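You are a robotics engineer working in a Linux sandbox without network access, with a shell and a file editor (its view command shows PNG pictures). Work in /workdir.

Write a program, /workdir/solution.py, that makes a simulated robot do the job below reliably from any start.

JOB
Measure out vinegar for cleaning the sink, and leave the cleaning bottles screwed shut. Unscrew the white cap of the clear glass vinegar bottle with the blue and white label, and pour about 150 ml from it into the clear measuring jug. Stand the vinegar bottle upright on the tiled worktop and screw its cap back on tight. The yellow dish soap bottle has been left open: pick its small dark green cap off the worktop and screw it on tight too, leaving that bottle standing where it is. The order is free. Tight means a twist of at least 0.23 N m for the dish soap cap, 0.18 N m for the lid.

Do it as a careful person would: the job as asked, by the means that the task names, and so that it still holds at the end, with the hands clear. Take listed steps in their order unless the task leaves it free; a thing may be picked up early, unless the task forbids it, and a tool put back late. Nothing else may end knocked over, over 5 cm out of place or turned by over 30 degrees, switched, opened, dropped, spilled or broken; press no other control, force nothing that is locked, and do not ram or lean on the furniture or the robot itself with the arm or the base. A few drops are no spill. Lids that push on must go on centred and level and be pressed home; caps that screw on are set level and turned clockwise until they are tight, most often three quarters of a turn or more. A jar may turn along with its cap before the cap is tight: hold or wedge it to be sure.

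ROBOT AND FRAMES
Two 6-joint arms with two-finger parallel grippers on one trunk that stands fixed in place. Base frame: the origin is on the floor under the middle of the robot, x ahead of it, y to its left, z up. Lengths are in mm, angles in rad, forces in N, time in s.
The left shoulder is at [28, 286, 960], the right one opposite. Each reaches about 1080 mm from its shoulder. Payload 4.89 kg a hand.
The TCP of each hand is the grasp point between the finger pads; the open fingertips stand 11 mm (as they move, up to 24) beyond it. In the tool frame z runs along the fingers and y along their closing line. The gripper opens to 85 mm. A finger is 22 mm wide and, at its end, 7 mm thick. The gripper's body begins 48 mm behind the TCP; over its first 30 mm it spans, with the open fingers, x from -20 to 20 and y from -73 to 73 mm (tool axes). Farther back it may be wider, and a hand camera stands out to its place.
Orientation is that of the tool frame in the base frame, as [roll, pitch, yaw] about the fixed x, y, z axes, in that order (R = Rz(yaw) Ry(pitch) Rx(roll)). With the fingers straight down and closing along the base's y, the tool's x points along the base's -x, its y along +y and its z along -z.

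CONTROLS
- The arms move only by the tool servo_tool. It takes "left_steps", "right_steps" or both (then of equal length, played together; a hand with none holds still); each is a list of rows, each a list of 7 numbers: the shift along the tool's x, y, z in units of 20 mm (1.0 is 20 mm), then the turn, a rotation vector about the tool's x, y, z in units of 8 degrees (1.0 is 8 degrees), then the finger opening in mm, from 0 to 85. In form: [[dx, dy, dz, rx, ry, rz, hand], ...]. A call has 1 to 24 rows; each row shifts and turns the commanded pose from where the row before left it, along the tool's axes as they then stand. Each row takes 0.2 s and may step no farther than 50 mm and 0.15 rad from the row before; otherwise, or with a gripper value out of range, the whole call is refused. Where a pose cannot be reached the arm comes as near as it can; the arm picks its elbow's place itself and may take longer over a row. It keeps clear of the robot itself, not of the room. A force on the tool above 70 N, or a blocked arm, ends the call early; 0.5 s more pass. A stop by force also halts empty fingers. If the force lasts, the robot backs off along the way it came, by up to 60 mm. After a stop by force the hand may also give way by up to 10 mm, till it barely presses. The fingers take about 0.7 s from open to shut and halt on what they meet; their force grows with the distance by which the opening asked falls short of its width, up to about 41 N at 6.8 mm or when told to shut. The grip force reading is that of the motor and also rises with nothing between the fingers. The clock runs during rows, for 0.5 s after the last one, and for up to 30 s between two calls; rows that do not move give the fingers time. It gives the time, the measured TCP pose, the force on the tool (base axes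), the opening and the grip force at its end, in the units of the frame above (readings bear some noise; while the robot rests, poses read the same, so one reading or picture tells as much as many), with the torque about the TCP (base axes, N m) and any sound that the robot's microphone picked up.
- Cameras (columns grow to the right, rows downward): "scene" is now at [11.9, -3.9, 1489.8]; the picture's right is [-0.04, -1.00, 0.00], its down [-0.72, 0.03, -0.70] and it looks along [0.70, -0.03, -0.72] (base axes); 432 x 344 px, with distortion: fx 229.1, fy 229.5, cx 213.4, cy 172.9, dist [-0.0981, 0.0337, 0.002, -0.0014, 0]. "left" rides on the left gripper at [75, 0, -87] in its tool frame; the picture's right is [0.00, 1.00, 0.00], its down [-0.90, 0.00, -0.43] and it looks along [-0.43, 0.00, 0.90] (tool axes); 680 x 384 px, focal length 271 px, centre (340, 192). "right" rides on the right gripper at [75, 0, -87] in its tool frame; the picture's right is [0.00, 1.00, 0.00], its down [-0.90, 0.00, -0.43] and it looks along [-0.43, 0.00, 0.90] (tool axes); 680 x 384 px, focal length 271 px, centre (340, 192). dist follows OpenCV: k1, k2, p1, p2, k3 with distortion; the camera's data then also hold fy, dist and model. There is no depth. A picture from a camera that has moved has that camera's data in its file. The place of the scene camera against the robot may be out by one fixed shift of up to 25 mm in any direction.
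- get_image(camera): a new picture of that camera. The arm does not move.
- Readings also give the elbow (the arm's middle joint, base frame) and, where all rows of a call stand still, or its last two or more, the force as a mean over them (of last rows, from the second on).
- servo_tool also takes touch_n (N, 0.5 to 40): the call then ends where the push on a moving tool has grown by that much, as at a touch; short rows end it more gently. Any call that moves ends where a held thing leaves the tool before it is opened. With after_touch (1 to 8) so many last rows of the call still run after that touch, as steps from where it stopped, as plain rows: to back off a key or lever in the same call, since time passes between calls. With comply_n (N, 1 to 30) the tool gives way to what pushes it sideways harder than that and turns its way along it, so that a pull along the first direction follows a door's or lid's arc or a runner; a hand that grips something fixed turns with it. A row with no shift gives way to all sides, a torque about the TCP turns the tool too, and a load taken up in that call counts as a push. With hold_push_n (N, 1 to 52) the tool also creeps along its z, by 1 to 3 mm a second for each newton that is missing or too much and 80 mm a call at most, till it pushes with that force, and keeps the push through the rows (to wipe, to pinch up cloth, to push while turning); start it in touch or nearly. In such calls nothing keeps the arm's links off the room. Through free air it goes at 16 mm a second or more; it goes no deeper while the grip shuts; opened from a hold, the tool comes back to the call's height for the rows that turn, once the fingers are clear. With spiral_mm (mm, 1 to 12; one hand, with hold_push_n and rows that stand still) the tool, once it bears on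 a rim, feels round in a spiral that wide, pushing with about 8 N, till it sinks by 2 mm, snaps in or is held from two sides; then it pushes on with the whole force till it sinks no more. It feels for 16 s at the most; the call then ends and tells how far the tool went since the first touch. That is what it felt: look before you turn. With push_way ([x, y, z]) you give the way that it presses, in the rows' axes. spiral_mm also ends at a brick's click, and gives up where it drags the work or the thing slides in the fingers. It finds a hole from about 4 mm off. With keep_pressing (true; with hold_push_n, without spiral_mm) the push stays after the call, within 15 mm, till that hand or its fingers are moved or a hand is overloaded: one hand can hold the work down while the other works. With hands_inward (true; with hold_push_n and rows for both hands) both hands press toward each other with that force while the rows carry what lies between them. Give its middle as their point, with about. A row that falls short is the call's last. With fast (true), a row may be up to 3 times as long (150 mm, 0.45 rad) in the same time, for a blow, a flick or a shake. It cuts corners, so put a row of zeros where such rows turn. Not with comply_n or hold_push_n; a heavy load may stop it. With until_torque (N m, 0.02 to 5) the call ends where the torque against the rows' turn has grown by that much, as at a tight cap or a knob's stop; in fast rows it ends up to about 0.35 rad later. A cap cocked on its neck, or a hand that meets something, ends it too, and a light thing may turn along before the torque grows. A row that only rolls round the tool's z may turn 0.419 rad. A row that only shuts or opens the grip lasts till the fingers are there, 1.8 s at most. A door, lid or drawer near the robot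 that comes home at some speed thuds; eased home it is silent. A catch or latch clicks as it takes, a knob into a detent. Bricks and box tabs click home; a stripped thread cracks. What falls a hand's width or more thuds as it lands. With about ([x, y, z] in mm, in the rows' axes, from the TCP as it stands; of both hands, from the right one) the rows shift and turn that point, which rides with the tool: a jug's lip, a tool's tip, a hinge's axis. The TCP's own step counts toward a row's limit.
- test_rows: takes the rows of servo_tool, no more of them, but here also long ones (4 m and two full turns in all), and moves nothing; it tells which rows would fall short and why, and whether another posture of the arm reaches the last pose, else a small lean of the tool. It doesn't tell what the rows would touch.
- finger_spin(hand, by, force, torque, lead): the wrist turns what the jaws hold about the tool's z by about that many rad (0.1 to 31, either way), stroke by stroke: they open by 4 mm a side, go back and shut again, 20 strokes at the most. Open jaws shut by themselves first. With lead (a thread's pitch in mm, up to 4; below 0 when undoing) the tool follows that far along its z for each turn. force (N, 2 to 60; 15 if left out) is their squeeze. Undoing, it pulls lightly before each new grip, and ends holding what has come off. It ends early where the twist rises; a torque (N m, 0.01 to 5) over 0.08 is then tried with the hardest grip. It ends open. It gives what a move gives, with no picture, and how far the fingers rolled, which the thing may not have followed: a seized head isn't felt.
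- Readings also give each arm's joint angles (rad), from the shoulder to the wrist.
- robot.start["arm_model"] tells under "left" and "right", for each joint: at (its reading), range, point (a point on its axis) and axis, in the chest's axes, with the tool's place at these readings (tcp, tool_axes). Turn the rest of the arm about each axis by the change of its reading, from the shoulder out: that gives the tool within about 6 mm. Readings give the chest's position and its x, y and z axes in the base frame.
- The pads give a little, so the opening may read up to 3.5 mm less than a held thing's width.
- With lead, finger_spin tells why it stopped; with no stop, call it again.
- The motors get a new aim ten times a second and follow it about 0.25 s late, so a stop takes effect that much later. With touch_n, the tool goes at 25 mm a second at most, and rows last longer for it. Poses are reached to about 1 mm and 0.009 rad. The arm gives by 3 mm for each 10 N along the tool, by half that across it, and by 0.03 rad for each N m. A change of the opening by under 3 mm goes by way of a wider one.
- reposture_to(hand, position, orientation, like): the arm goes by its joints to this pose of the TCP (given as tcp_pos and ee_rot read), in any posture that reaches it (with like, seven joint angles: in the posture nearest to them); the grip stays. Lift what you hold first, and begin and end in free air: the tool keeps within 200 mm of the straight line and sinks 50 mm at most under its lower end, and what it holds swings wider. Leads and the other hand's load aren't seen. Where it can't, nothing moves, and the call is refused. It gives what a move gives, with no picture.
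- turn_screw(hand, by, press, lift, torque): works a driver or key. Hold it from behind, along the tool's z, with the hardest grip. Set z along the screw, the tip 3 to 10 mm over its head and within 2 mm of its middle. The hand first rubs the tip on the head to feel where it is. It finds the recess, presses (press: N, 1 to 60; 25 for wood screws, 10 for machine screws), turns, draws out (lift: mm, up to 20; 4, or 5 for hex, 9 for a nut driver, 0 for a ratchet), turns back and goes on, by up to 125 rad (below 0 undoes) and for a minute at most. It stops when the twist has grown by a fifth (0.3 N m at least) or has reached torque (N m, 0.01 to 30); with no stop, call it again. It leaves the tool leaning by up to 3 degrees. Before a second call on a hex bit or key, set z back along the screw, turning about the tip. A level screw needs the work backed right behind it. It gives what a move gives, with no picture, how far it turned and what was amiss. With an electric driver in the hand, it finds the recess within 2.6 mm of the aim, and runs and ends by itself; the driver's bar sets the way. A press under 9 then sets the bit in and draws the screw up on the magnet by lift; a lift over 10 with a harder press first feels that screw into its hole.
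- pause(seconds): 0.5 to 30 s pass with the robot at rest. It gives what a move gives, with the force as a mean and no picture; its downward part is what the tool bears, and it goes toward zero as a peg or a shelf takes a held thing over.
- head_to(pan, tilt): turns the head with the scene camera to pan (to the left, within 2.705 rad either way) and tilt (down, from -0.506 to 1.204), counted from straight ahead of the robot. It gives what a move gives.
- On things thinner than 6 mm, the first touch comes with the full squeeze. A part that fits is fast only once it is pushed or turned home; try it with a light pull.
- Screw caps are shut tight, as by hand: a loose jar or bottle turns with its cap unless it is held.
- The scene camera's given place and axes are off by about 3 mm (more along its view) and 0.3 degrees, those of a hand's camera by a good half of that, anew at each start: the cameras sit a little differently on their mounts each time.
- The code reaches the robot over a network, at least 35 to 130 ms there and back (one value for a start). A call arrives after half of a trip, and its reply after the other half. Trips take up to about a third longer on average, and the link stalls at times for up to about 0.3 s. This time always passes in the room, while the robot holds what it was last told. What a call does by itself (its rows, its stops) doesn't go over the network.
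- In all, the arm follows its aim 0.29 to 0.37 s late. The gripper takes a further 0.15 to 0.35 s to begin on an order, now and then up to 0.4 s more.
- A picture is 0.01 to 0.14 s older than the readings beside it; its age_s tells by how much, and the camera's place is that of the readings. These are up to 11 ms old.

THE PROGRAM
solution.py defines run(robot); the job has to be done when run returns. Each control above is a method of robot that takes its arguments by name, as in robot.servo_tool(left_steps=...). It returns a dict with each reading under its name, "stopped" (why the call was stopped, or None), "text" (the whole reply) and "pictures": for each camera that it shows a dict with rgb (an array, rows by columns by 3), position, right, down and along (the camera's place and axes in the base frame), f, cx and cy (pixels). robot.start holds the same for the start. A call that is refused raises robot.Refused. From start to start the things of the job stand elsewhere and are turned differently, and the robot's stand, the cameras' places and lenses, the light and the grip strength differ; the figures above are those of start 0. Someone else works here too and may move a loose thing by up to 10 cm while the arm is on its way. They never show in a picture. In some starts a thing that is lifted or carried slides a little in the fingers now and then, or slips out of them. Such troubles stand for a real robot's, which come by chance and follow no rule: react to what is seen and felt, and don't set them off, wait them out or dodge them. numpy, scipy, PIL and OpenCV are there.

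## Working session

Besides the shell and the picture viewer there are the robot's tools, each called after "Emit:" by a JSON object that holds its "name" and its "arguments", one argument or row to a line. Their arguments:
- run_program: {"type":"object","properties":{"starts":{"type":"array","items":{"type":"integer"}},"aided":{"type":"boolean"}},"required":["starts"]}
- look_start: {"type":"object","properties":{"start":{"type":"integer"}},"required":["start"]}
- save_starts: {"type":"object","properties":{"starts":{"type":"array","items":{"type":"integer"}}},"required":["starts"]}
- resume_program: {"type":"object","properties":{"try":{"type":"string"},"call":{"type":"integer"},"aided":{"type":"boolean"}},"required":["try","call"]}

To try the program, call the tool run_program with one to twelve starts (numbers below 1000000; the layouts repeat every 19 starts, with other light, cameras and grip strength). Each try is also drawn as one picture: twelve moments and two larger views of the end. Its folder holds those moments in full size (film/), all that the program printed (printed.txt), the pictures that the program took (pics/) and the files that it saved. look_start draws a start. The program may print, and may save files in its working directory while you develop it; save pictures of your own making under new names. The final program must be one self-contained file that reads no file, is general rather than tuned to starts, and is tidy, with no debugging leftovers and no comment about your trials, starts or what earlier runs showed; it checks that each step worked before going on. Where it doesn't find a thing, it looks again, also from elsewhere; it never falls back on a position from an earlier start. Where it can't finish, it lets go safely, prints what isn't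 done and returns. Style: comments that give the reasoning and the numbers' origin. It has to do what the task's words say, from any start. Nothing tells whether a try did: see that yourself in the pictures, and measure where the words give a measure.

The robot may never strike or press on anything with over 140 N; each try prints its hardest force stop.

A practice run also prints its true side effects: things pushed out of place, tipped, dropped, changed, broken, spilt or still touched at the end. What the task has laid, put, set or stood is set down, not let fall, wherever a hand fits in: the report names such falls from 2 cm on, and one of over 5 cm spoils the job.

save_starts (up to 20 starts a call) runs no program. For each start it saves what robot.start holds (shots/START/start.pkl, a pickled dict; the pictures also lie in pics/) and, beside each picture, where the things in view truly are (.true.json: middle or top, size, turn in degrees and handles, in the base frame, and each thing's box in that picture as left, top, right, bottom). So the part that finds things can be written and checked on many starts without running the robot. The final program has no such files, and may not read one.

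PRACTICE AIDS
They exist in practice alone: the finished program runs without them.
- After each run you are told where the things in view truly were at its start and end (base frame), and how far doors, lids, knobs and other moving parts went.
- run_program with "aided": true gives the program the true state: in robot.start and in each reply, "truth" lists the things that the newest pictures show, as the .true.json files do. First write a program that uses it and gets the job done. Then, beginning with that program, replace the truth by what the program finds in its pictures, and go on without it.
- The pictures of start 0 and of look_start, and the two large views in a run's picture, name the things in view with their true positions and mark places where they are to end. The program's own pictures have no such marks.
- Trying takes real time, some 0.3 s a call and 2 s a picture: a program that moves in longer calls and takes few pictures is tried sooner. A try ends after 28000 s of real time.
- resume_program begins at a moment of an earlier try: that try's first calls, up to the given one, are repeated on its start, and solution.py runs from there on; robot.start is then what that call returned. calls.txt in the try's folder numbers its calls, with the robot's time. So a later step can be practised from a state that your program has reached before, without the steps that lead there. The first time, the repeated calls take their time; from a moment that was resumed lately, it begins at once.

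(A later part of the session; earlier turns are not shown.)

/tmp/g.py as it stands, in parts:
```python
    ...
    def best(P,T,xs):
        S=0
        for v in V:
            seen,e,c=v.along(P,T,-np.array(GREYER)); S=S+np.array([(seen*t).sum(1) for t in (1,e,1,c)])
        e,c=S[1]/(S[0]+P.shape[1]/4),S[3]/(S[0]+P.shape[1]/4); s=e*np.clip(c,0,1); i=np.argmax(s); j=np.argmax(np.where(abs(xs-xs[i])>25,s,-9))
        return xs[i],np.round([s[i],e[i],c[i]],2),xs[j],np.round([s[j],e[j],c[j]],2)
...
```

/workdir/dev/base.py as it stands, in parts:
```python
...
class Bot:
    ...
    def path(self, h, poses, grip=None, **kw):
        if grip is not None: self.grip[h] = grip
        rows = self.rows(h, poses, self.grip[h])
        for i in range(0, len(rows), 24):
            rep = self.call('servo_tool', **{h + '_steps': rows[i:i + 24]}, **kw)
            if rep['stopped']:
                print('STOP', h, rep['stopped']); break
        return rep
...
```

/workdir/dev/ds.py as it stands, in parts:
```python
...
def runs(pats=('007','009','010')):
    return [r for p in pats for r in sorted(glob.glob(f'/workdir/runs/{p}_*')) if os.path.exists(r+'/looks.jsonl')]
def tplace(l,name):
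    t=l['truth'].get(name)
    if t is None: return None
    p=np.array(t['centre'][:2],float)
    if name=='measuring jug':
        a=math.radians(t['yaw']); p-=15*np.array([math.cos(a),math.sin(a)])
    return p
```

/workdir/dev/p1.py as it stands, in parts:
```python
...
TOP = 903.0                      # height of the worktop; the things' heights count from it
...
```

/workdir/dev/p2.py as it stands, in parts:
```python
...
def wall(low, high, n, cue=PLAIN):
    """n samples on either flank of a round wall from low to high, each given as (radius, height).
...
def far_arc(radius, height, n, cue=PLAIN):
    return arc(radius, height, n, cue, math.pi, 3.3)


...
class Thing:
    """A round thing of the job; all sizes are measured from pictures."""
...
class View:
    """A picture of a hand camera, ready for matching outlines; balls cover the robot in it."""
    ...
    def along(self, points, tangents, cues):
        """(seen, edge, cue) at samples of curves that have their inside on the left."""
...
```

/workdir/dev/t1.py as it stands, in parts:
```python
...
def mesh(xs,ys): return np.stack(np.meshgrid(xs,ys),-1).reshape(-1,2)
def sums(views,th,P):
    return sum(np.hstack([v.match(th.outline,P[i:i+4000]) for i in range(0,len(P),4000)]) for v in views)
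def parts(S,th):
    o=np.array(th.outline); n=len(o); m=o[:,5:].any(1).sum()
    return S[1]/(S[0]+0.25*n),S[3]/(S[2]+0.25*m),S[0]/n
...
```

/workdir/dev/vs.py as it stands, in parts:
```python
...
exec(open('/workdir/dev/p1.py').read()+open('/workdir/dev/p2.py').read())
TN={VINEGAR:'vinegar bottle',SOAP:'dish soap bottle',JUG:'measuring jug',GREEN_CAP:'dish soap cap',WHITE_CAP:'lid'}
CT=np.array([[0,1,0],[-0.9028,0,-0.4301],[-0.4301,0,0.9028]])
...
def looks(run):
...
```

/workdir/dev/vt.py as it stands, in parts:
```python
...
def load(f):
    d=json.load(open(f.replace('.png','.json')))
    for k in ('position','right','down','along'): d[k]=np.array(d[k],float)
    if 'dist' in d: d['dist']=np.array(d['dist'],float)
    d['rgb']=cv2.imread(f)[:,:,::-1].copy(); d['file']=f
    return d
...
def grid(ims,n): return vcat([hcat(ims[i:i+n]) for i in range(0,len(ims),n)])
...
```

View /tmp/m.png

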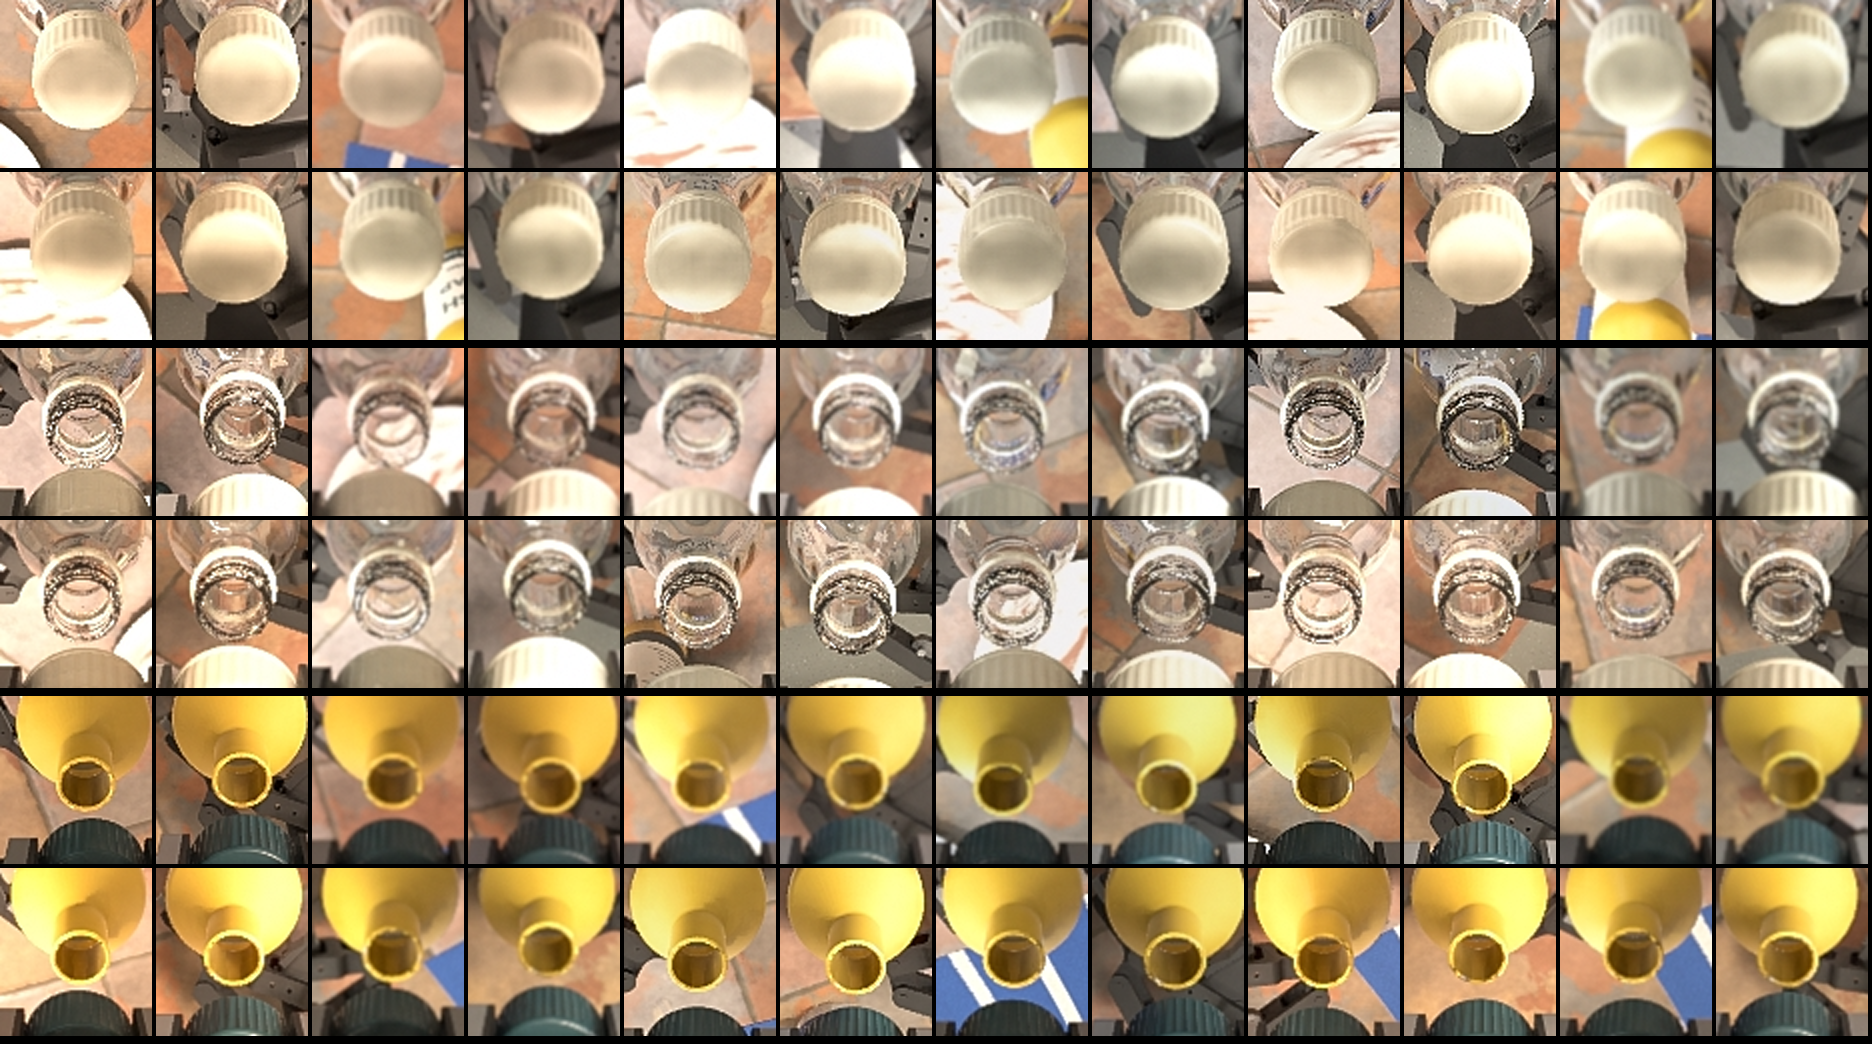

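```bash
cd /workdir; cat > /tmp/h.py <<'E'
import sys; sys.path.insert(0,'/workdir/dev')
from t1 import *
DARKER=(-6,0,0,0)
M={'lid':('lid',arc(16,213,12,BRIGHTER)+wall((16,214),(16,233),4,BRIGHTER)+far_arc(15.7,234,20,BRIGHTER)),
'mouth_vinegar bottle':('vinegar bottle',arc(16,213,14,BRIGHTER,span=3.2)+arc(13.7,217,14,DARKER)+far_arc(13,232,14,DARKER)+arc(10,233,8,BRIGHTER)),
'mouth_dish soap bottle':('dish soap bottle',arc(8.3,186,24,DARKER,span=2*math.pi)+far_arc(10.3,186,12,YELLOWER))}
acc={t:[] for t in M}
for r in runs():
    out=[]
    for tag,(name,ol) in M.items():
        th=Thing('',0,0,(),ol); E=[]; Q=[]; R=[]
        for l in looks(r):
            if l['tag']!=tag: continue
            c=load(l['file']); v=View(c,np.zeros((0,4))); p=tplace(l,name)
            P=p+mesh(np.arange(-15,15,.25),np.arange(-15,15,.25)); e,cu,n=parts(sums([v],th,P),th); s=e*np.clip(0.3+cu,0,1); s=(e+cu*0.5)/1.5; i=np.argmax(s); j=np.argmax(np.where(np.linalg.norm(P-P[i],axis=1)>3,s,-9))
            E.append(P[i]-p); Q+=[s[i],s[j]]; R.append(l['pose']['left'][1][:2,:2]); acc[tag].append((v,P[i]))
        if len(E)==2: out.append(f'{np.mean(E,0).round(1)} d{(R[0].T@(E[0]-E[1])/2).round(1)} {np.round(Q,2)}')
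    print(r[-2:],' | '.join(out))
ims=[]
for tag,z0 in zip(M,(205,205,160)):
  Rr=np.arange(5,20,.25); Z=np.arange(z0+40,z0,-.5)
  for mid in (0,math.pi):
    A=np.zeros((len(Z),len(Rr),2))
    for v,p in acc[tag]:
        d=v.eye[:2]-p; a=math.atan2(d[1],d[0])+mid+np.linspace(-1.5,1.5,15)
        RR,ZZ=[x.reshape(-1,1) for x in np.meshgrid(Rr,Z)]
        seen,e,c=v.along(np.dstack([p[0]+RR*np.cos(a),p[1]+RR*np.sin(a),TOP+ZZ+0*a]),np.stack([-np.sin(a),np.cos(a),0*a],1),np.array(BRIGHTER))
        A+=np.stack([e.mean(1),c.mean(1)],1).reshape(A.shape)/len(acc[tag])
    for k,sg in ((0,1),(1,1),(1,-1)):
        B=np.float32(A[...,k]*sg); mx=cv2.dilate(B,np.ones((9,9)))
        print(tag,'far' if mid else 'near','ebd'[k+(sg<0)],[(float(Rr[j]),float(Z[i]),round(float(B[i,j]),2)) for i,j in zip(*np.where((B==mx)&(B>0.35)))])
E
python3 /tmp/h.py
```

```text
t1 [0.8 0.2] d[-1.7 -0.2] [0.48 0.28 0.56 0.37] | [0.5 0.9] d[-2.  -0.6] [0.47 0.29 0.49 0.28]
16 [ 0.4 -0.5] d[-1.4 -1. ] [0.5  0.3  0.7  0.35]
t3 [-0.2  1.1] d[1.8 0.2] [0.33 0.25 0.63 0.35] | [0.  0.4] d[ 0.7 -0.2] [0.53 0.31 0.47 0.24] | [0.  0.2] d[ 1.9 -0.2] [0.66 0.41 0.7  0.35]
21 [ 0.4 -0.9] d[1.4 3.1] [0.49 0.25 0.62 0.43] | [ 0.4 -0.9] d[0.9 3.5] [0.49 0.28 0.49 0.26] | [ 0.5 -0.6] d[1.7 3.5] [0.72 0.41 0.71 0.4 ]
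26 [-0.9 -0.5] d[1.1 1.7] [0.52 0.28 0.63 0.39] | [-0.6 -0.5] d[0.9 1.9] [0.44 0.25 0.56 0.29] | [-0.9 -0.4] d[1.1 1.9] [0.7  0.47 0.7  0.47]
42 [ 0. -1.] d[0.8 0.4] [0.36 0.2  0.67 0.37] | [0. 0.] d[0.8 0.2] [0.58 0.32 0.51 0.26] | [ 0.2 -0.4] d[1.2 0.6] [0.7  0.45 0.68 0.4 ]
43 [-0.5 -0.8] d[-1.3 -1.4] [0.44 0.26 0.63 0.39] | [-0.8 -0.4] d[-1.3 -1.8] [0.46 0.29 0.53 0.28] | [-0.8 -1. ] d[-0.4 -1.6] [0.71 0.49 0.7  0.42]
44 [-0.4  0.2] d[0.2 0.2] [0.41 0.27 0.7  0.44] | [-0.1  0.5] d[0.3 0. ] [0.49 0.27 0.53 0.33] | [-0.5  0. ] d[0.7 0.4] [0.64 0.38 0.68 0.34]
46 [0.4 0.1] d[1.8 1. ] [0.5  0.34 0.67 0.4 ] | [0.  0.8] d[1.9 1. ] [0.6  0.35 0.52 0.32] | [-0.2  0.1] d[2.4 0.9] [0.67 0.47 0.63 0.37]
47 [-0.2  0.4] d[1.1 1. ] [0.17 0.12 0.64 0.37] | [0.2 0.6] d[0.4 1.3] [0.51 0.27 0.56 0.29] | [-0.2  0.2] d[0.8 1. ] [0.7  0.39 0.69 0.42]
48 [0.2 0.1] d[1.7 1.5] [0.42 0.25 0.62 0.41] | [ 0.2 -0.5] d[1.7 1.5] [0.47 0.27 0.54 0.26] | [ 0.4 -0.5] d[2.3 1.4] [0.65 0.42 0.69 0.44]
49 [-0.5  0. ] d[-3.2 -0.6] [0.57 0.27 0.63 0.42] | [-1.2  0.4] d[-3.  -0.8] [0.48 0.3  0.52 0.26] | [-0.4 -0.1] d[-2.2 -0.7] [0.72 0.41 0.71 0.37]
51 [-0.1 -0.9] d[-1.3  1.2] [0.3  0.12 0.68 0.34] | [ 0. -1.] d[-0.7  0.8] [0.52 0.29 0.5  0.29] | [-0.6 -0.6] d[-0.3  1.4] [0.72 0.43 0.69 0.4 ]
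52 [ 0.2 -0.4] d[-0.3 -0.3] [0.3  0.19 0.65 0.38] | [0.4 0.2] d[-0.3 -0.4] [0.51 0.31 0.5  0.35] | [ 0.4 -0.1] d[ 0.6 -0.3] [0.68 0.34 0.68 0.37]
56 [-0.2  0.4] d[ 0.2 -1.1] [0.56 0.29 0.65 0.36] | [-0.8  1. ] d[ 0.3 -1.1] [0.6  0.31 0.48 0.29] | [-0.6  0.2] d[ 0.8 -1.3] [0.67 0.46 0.68 0.38]
lid near e [(15.25, 235.0, 0.53), (15.75, 214.5, 0.63)]
lid near b [(15.5, 234.5, 0.52), (16.0, 214.0, 0.65), (5.0, 208.0, 0.46)]
lid near d []
lid far e [(15.0, 234.0, 0.76)]
lid far b [(14.25, 236.0, 0.77)]
lid far d []
mouth_vinegar bottle near e [(10.5, 231.5, 0.65), (13.5, 217.0, 0.82), (15.75, 216.0, 0.74)]
mouth_vinegar bottle near b [(10.5, 232.5, 0.85), (16.0, 215.0, 0.88), (6.25, 208.5, 0.37)]
mouth_vinegar bottle near d [(13.25, 233.5, 0.66), (13.5, 219.5, 0.99)]
mouth_vinegar bottle far e [(12.75, 232.0, 0.51), (10.0, 223.0, 0.57), (15.75, 219.5, 0.35), (13.25, 215.5, 0.5), (16.5, 207.5, 0.44)]
mouth_vinegar bottle far b [(5.0, 236.5, 0.53), (11.0, 223.0, 0.82), (16.75, 210.0, 0.51)]
mouth_vinegar bottle far d [(8.0, 222.5, 0.54), (13.0, 210.5, 0.38), (14.75, 205.5, 0.4)]
mouth_dish soap bottle near e [(8.0, 185.0, 0.78), (10.0, 160.5, 0.46)]
mouth_dish soap bottle near b [(11.0, 187.0, 0.43)]
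mouth_dish soap bottle near d [(13.0, 200.0, 0.39), (7.25, 194.5, 0.79), (7.0, 183.5, 0.99)]
mouth_dish soap bottle far e [(8.25, 186.5, 0.87), (10.0, 186.5, 0.87)]
mouth_dish soap bottle far b [(6.25, 200.0, 0.38), (10.75, 187.0, 0.52), (5.0, 160.5, 0.35)]
mouth_dish soap bottle far d [(7.5, 187.0, 0.99)]
```

```bash
cd /workdir; grep -h INHAND runs/007_start1/printed.txt; echo; grep -h INHAND runs/007_start3/printed.txt; echo;  grep -h INHAND runs/007_start16/printed.txt; for r in runs/009* runs/010*; do echo $r $(grep -h "INHAND" $r/printed.txt | grep -E " (off|over|lifted|poured|placing) " | sed -E 's/INHAND [0-9]+ //; s/ w .*//; s/vinegar bottle/V/; s/dish soap cap/G/; s/ +/ /g'); done; sed -n 1,200p runs/010_start56/printed.txt | cut -c1-260 | grep -v INHAND | head -60
```

```text
INHAND 21 grasp vinegar bottle [32.8 -0.3 -8.1] tilt 0 w 65.3
INHAND 34 off lid [ 0.  -0.5 12.1] tilt 0 w 31.0
INHAND 37 watch lid [-0.1  0.4 10. ] tilt 17 w 31.0
INHAND 40 lifted vinegar bottle [33.2  0.2 -7.2] tilt 0 w 65.3
INHAND 44 pour0 vinegar bottle [30.8  0.  -7.2] tilt 0 w 64.8
INHAND 48 pour72 vinegar bottle [31.2  0.4 -7.2] tilt 72 w 64.8
INHAND 69 poured vinegar bottle [31.4  0.5 -7.7] tilt 90 w 64.8
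INHAND 75 placing vinegar bottle [29.   0.1 -8.2] tilt 1 w 63.6
INHAND 82 placed vinegar bottle [28.3  0.6 -8.2] tilt 0 w 63.5
INHAND 87 over lid [0.2 0.2 6.2] tilt 1 w 31.0
INHAND 120 gripped dish soap cap [ 0.1  0.2 17.8] tilt 0 w 26.7
INHAND 122 lifted dish soap cap [-0.1 -0.1 18.2] tilt 0 w 26.7
INHAND 133 grasp dish soap bottle [10.8  0.1  0.4] tilt 0 w 59.1

INHAND 21 grasp vinegar bottle [33.9  0.  -6.9] tilt 0 w 64.8
INHAND 34 off lid [ 0.4  0.  11.1] tilt 0 w 31.1
INHAND 37 watch lid [ 0.4  0.2 11.1] tilt 17 w 31.1
INHAND 40 lifted vinegar bottle [34.1  0.2 -6.5] tilt 0 w 64.8
INHAND 44 pour0 vinegar bottle [34.7  0.3 -7.2] tilt 0 w 64.8
INHAND 48 pour72 vinegar bottle [34.3  0.1 -6.5] tilt 72 w 64.8
INHAND 69 poured vinegar bottle [34.2 -0.3 -7.1] tilt 90 w 64.8
INHAND 75 placing vinegar bottle [32.2  0.5 -7.8] tilt 0 w 63.7
INHAND 82 placed vinegar bottle [31.4  0.1 -7. ] tilt 0 w 64.1
INHAND 87 over lid [ 0.1 -0.5  7.1] tilt 0 w 30.7
INHAND 117 gripped dish soap cap [-0.5 -0.1 18.3] tilt 0 w 26.9
INHAND 119 lifted dish soap cap [-0.5 -0.2 15.4] tilt 0 w 26.2
INHAND 130 grasp dish soap bottle [10.1 -0.1  2. ] tilt 0 w 59.6
INHAND 135 over dish soap cap [ 0.3 -0.  15.4] tilt 0 w 26.2

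INHAND 21 grasp vinegar bottle [34.1 -0.2 -7. ] tilt 0 w 65.0
INHAND 33 off lid [-0.1 -0.1 11.8] tilt 0 w 31.7
INHAND 36 watch lid [ 0.6 -0.3 12.6] tilt 17 w 31.7
INHAND 39 lifted vinegar bottle [33.6  0.5 -6.6] tilt 0 w 65.0
INHAND 43 pour0 vinegar bottle [33.7 -0.1 -6.6] tilt 0 w 64.7
INHAND 47 pour72 vinegar bottle [34.4  0.5 -6.8] tilt 72 w 64.7
INHAND 71 poured vinegar bottle [34.4 -0.2 -7.4] tilt 91 w 64.7
runs/009_start21 off lid [ 0.1 -0.3 13.5] tilt 1 lifted V [33.1 -0.4 -6.1] tilt 0 poured V [34.3 -0.3 -6.4] tilt 90 placing V [33.7 0.1 -6.8] tilt 0 over lid [ 0.2 0.2 12.8] tilt 0 lifted G [ 0.1 -0.2 18.1] tilt 0 over G [-0.2 0.4 18.7] tilt 0
runs/009_start26 off lid [ 0.6 -0.2 11.8] tilt 0 lifted V [35.3 0.2 -5.7] tilt 0 poured V [35.3 0.3 -6.5] tilt 91 placing V [35.5 0.1 -6.2] tilt 0 over lid [ 0.3 -0.1 12. ] tilt 0 lifted G [ 0.1 -0.5 19.1] tilt 0 over G [ 0.1 -0.5 18.4] tilt 0
runs/010_start42 off lid [ 0.1 -0.1 10.8] tilt 0 lifted V [32.5 -0.1 -7.5] tilt 0 poured V [32.2 -0.5 -7.1] tilt 91 placing V [32.1 -0.5 -7.1] tilt 0 over lid [ 0.4 -0.4 3.9] tilt 0 lifted G [-0. 0.3 17.9] tilt 0 over G [-0.4 0.1 18.5] tilt 0
runs/010_start43 off lid [ 0.7 -0.1 11.1] tilt 0 lifted V [31.4 0. -8.7] tilt 0 poured V [32.2 0.1 -9. ] tilt 90 placing V [31.7 -0.7 -8.1] tilt 0 over lid [ 0.4 -0.1 11.4] tilt 1 lifted G [ 0.3 0.2 18.4] tilt 0 over G [ 0.2 -0.2 17.6] tilt 0
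runs/010_start44 off lid [ 0.8 -0.2 11.9] tilt 0 lifted V [34. 0.4 -5.7] tilt 0 poured V [34.6 -0.2 -4.9] tilt 91 placing V [33.9 -0.2 -5.4] tilt 0 over lid [ 1. -0.4 3.1] tilt 0 lifted G [-0.1 -0.2 17.6] tilt 0 over G [ 0.1 -0.1 17.3] tilt 0
runs/010_start46 off lid [-0. -0.1 12. ] tilt 0 lifted V [32.6 -0.3 -6.2] tilt 0 poured V [32.3 0.7 -6.6] tilt 90 placing V [32.8 -0.5 -7.2] tilt 0 over lid [ 0.8 -0.2 11.5] tilt 1 lifted G [-0.2 0.2 18.1] tilt 1 over G [-0.4 0. 17.7] tilt 1
runs/010_start47 off lid [ 0.3 0.2 11.2] tilt 0 lifted V [31.3 -0.1 -7.1] tilt 0 poured V [32.1 0. -7.4] tilt 90 placing V [32.5 -0.3 -6.9] tilt 0 over lid [-0.3 -0.1 10.8] tilt 0 lifted G [-0.5 0.2 17.7] tilt 0 over G [-0.6 -0.2 17.8] tilt 0
runs/010_start48 off lid [ 0.5 -0.2 12.9] tilt 0 lifted V [34.6 0.1 -7.3] tilt 0 poured V [34. 0. -7.1] tilt 91 placing V [33.1 -0. -6.3] tilt 0 over lid [0.3 0.5 9.1] tilt 0 lifted G [-0.2 0.7 17.4] tilt 0 over G [ 0.1 -0.2 17.3] tilt 0
runs/010_start49 off lid [ 1. 0.1 11.9] tilt 0 lifted V [33.7 -0.1 -6.4] tilt 0 poured V [32.1 0.2 -6.8] tilt 91 placing V [27.9 -0.3 -6.4] tilt 1 over lid [0.5 0.1 6.3] tilt 1 lifted G [-0.1 0.2 17.9] tilt 0 over G [ 0.1 0.3 18.3] tilt 0
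runs/010_start51 off lid [ 0.2 -0.3 11.4] tilt 1 lifted V [34. 0.2 -5.8] tilt 0 poured V [33.2 -0.4 -6.3] tilt 90 placing V [32.9 -0. -5.8] tilt 0 over lid [ 0.3 0. 11.4] tilt 0 lifted G [ 0.9 0. 17.4] tilt 0 over G [ 0.9 -0.1 17.8] tilt 0
runs/010_start52 off lid [ 0.6 0.3 12.9] tilt 0 lifted V [35.6 -0.2 -5.8] tilt 0 poured V [34.6 0.4 -5.6] tilt 91 placing V [33.5 -0.1 -4.7] tilt 0 over lid [0.4 0.3 9.9] tilt 2 lifted G [ 0.6 0.4 19.1] tilt 0 over G [ 0.9 -0.4 14.9] tilt 1
runs/010_start56 off lid [ 0.3 -0.2 11.7] tilt 0 lifted V [35.1 -0.3 -6.5] tilt 0 poured V [33. 0.1 -7.5] tilt 90 placing V [33.4 0. -7.3] tilt 0 over lid [ 0.5 -0.2 4.4] tilt 1 lifted G [-0.2 -0.2 18. ] tilt 1 over G [ 0. -0.1 17.9] tilt 0
grasp vinegar bottle 58 0.4 0.2
making room
width 65.3 35.0
   >> 32 74.2 finger_spin ['fingers rolled: -5.428', 'strokes: 3', 'stopped: it has come off its thread and is still held']
weight 6.43
pour 0.15000000000000013 1
making room
making room
[(82, -0.07), (84, 0.01), (86, 0.05), (88, 0.53), (90.4, 1.47)]
POURED 142.42424242424244
place [580. 395.] 0.7
   >> 70 215.3 servo_tool ["stopped in row 13 (right hand): the force on the tool changed by as much as was asked; the commanded pose now lies on the row's li"]
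   >> 85 238.2 servo_tool ["stopped in row 5 (left hand): the force on the tool changed by as much as was asked; the commanded pose now lies on the row's line"]
touch sunk [-0.4 -0.5 -0.6] [1. 1.]
   >> 87 256.8 servo_tool ['the left tool went since the first touch: [-1.1, -5.3, 0.4]']
spiral sunk [ 1.1  5.9 10.5] [ 0. -3.] 1
turn sunk [ 1.5  5.7 12.1] 0.051 [0.94, 0.34, 0.03] [-0.9, 6.4, 1.9]
   >> 90 264.9 servo_tool ['stopped in row 15 (left hand): the torque grew by the amount asked; the commanded pose is now the measured one']
turn sunk [ 2.1  7.1 13.4] -1.738 [0.02, 0.08, -0.28] [0.0, 0.3, -0.6]
   >> 91 278.9 finger_spin ['fingers rolled: 0.122', 'strokes: 2', 'stopped: the twist at the wrist rose to the torque asked for']
final {'name': 'lid', 'centre': [578.0, 388.0, 1131.0], 'size': [32.0, 32.0, 18.0], 'yaw': 54.0, 'tilt': 1, 'foot_top_z': [1122.0, 1140.0]} {'name': 'vinegar bottle', 'centre': [579.0, 390.0, 1020.0], 'size': [66.0, 66.0, 233.0], 'yaw': 21.0, 'tilt': 1, 'foot_
grasp dish soap bottle 58 0.5 0.2
width 59.6 34.5
   >> 136 355.2 servo_tool ["stopped in row 6 (left hand): the force on the tool changed by as much as was asked; the commanded pose now lies on the row's line"]
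touch sunk [-0.4 -0.2 -0.1] [0. 4.]
   >> 138 361.4 servo_tool ['the left tool went since the first touch: [-0.9, -3.3, -9.7]', 'stopped in row 3 (left hand): it sank and bears again, or is held from two sides; the commanded pose is now the measured one']
spiral sunk [0.9 3.3 9.6] [0. 0.] 0
turn sunk [ 0.3  3.5 11.4] 0.044 [0.06, 0.01, 0.05] [-0.3, 0.2, 3.5]
   >> 141 369.5 servo_tool ['stopped in row 15 (left hand): the torque grew by the amount asked; the commanded pose is now the measured one']
turn sunk [ 0.9  3.6 12.8] -1.744 [0.02, -0.03, -0.26] [-0.6, 0.2, 0.0]
   >> 142 382.4 finger_spin ['fingers rolled: 0.105', 'strokes: 2', 'stopped: the twist at the wrist rose to the torque asked for']
final {'name': 'dish soap cap', 'centre': [755.0, 199.0, 1084.0], 'size': [27.0, 27.0, 16.0], 'yaw': 158.0, 'tilt': 0, 'foot_top_z': [1076.0, 1092.0]} {'name': 'dish soap bottle', 'centre': [755.0, 199.0, 996.0], 'size': [60.0, 60.0, 186.0], 'yaw': 147.0, 'til
DONE
                                                                                                                                                                                                                                                                    
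```

```bash
cd /workdir; cat > /tmp/i.py <<'E'
import sys; sys.path.insert(0,'/workdir/dev')
from t1 import *
DARKER=(-6,0,0,0)
LID=Thing('',0,0,(),arc(16,214,12,BRIGHTER)+wall((16,214),(16,233),4,BRIGHTER)+far_arc(15.3,234,20,BRIGHTER)+arc(15.3,235,8,BRIGHTER))
acc={'lid':[],'dish soap cap':[]}; ims=[]
H={'lid':arc(16,-9,14,span=2.2)+arc(15.3,8,10,span=2.2)+arc(15.3,8,14,middle=math.pi,span=2.4),'dish soap cap':arc(13.5,-8,14,span=2.2)+arc(13,7.5,10,span=2.2)+arc(13,7.5,14,middle=math.pi,span=2.4)}
for r in runs():
    E=[];R=[];out=[]
    L=looks(r)
    for l in L:
        if l['tag']=='lid':
            v=View(load(l['file']),np.zeros((0,4))); p=tplace(l,'lid')
            P=p+mesh(np.arange(-8,8,.25),np.arange(-8,8,.25)); e,cu,n=parts(sums([v],LID,P),LID); i=np.argmax(e+cu/2); E.append(P[i]); R.append(l['pose']['left'][1])
    d=R[0].T@np.array([*(E[0]-E[1])/2,0])
    for l in L:
        if l['tag'].startswith('mouth'):
            name='lid' if 'vin' in l['tag'] else 'dish soap cap'
            c=load(l['file']); tp,A=l['pose']['left']; c['position']=c['position']-A@d; v=View(c,np.zeros((0,4)))
            o=A.T@(np.array(l['truth'][name]['centre'])-tp); best=(-9,)
            ims.append(cv2.resize(c['rgb'][190:310,280:400,::-1],None,fx=1.3,fy=1.3))
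            for z in np.arange(-2,26,.5):
                th=Thing('',0,0,(),[(s[0],s[1]+tp[2]-TOP-z,*s[2:]) for s in H[name]])
                G=mesh(np.arange(-6,6,.25),np.arange(-2,2.1,.5)); P=tp[:2]+G@A[:2,:2].T
                S=sums([v],th,P); e=S[1]/S[0]; i=np.argmax(e); best=max(best,(e[i],*G[i],z))
            out.append(f'{best[0]:.2f} {(np.array(best[1:])-o).round(1)}'); acc[name].append((v,tp+A@np.array([o[0],best[2],o[2]])))
    print(r[-2:],' | '.join(out))
cv2.imwrite('/tmp/m.png',grid(ims,12))
for tag in acc:
  Rr=np.arange(8,20,.25); Z=np.arange(15,-15,-.5)
  for mid in (0,math.pi):
    A=np.zeros((len(Z),len(Rr),2))
    for v,p in acc[tag]:
        d=v.eye[:2]-p[:2]; a=math.atan2(d[1],d[0])+mid+np.linspace(-1.2,1.2,15)
        RR,ZZ=[x.reshape(-1,1) for x in np.meshgrid(Rr,Z)]
        seen,e,c=v.along(np.dstack([p[0]+RR*np.cos(a),p[1]+RR*np.sin(a),p[2]+ZZ+0*a]),np.stack([-np.sin(a),np.cos(a),0*a],1),np.array(BRIGHTER))
        A+=np.stack([e.mean(1),c.mean(1)],1).reshape(A.shape)/len(acc[tag])
    for k,sg in ((0,1),(1,1),(1,-1)):
        B=np.float32(A[...,k]*sg); mx=cv2.dilate(B,np.ones((9,9)))
        print(tag,'far' if mid else 'near','ebd'[k+(sg<0)],[(float(Rr[j]),float(Z[i]),round(float(B[i,j]),2)) for i,j in zip(*np.where((B==mx)&(B>0.3)))])
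E
python3 /tmp/i.py
```

```text
t1 0.49 [-2.4  0.4  6.1] | 0.69 [-2.1 -1.5  5.2]
16 
t3 0.42 [-2.1  1.1  3.7] | 0.66 [-1.1 -0.1  2.1] | 0.80 [-1.   0.1  2.6] | 0.80 [-1.9 -0.3  3.3]
21 0.49 [-4.9 -0.5  8. ] | 0.59 [-2.  -0.   5.7] | 0.68 [-3.   0.8  5.5] | 0.71 [-0.7 -0.3  3.7]
26 0.53 [-3.4 -0.7  5.8] | 0.65 [-1.8  0.7  4.4] | 0.72 [-2.5  0.   6.5] | 0.73 [-2.5  1.1  5.3]
42 0.38 [-3.5 -0.8  5.9] | 0.60 [-0.5  0.6  3.8] | 0.67 [-2.8 -1.5  4. ] | 0.76 [-1.4  1.3  3.6]
43 0.41 [-2.9 -0.9  5.5] | 0.68 [-1.3  1.   3.1] | 0.72 [-2.8 -1.2  4.8] | 0.80 [-0.4  1.   4. ]
44 0.48 [-1.3 -0.8  3.1] | 0.58 [-1.6 -0.1  2. ] | 0.71 [-0.2 -0.5  1.9] | 0.73 [-0.5  0.3  2. ]
46 0.44 [-0.9  0.4  3.2] | 0.65 [-0.9 -0.4  0.8] | 0.76 [-1.4 -0.4  2.7] | 0.81 [-1.1 -0.1  2.6]
47 0.57 [-2.5  0.6  4.8] | 0.65 [-1.6 -0.2  4. ] | 0.74 [-3.   0.9  5.5] | 0.75 [-0.7 -0.5  1.9]
48 0.54 [-3.5 -0.2  5.8] | 0.63 [-1.2 -0.3  4.4] | 0.66 [-2.   0.   4.3] | 0.83 [-2.  -0.2  6.6]
49 0.37 [-0.4  0.5  2.9] | 0.62 [-1.7 -0.3  2.2] | 0.74 [-0.1  0.7  1.7] | 0.81 [ 0.4 -0.8  0.1]
51 0.50 [-0.6 -1.3 -0.7] | 0.65 [ 2.1 -0.2 -1.4] | 0.70 [ 0.8 -0.9 -1.6] | 0.75 [ 1.2  0.6 -1.9]
52 0.47 [-2.6 -0.1  3.4] | 0.55 [-0.9 -1.1  3.3] | 0.72 [-2.3  0.1  3.3] | 0.84 [-1.2  0.   3.5]
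56 0.47 [-2.   0.3  4.3] | 0.60 [-1.1 -0.2  3. ] | 0.76 [-1.5  0.3  3.4] | 0.80 [-1.3 -0.1  2.6]
lid near e [(18.75, -4.0, 0.51), (14.75, -12.5, 0.59)]
lid near b [(14.75, 3.5, 0.43), (15.0, -0.5, 0.41), (16.75, -10.5, 0.42)]
lid near d []
lid far e [(13.5, 8.0, 0.48)]
lid far b [(17.0, -14.5, 0.43)]
lid far d []
dish soap cap near e [(13.25, 6.5, 0.47), (12.5, -10.5, 0.79)]
dish soap cap near b [(12.25, 3.5, 0.34)]
dish soap cap near d [(16.75, 15.0, 0.51), (8.0, 0.5, 0.33), (17.5, 0.0, 0.62), (15.25, -2.5, 0.58), (12.5, -10.0, 0.64)]
dish soap cap far e [(11.5, 8.0, 0.72)]
dish soap cap far b [(17.25, 13.0, 0.36), (13.0, -14.5, 0.46)]
dish soap cap far d [(12.5, 7.0, 0.91), (19.25, -2.0, 0.74)]
```

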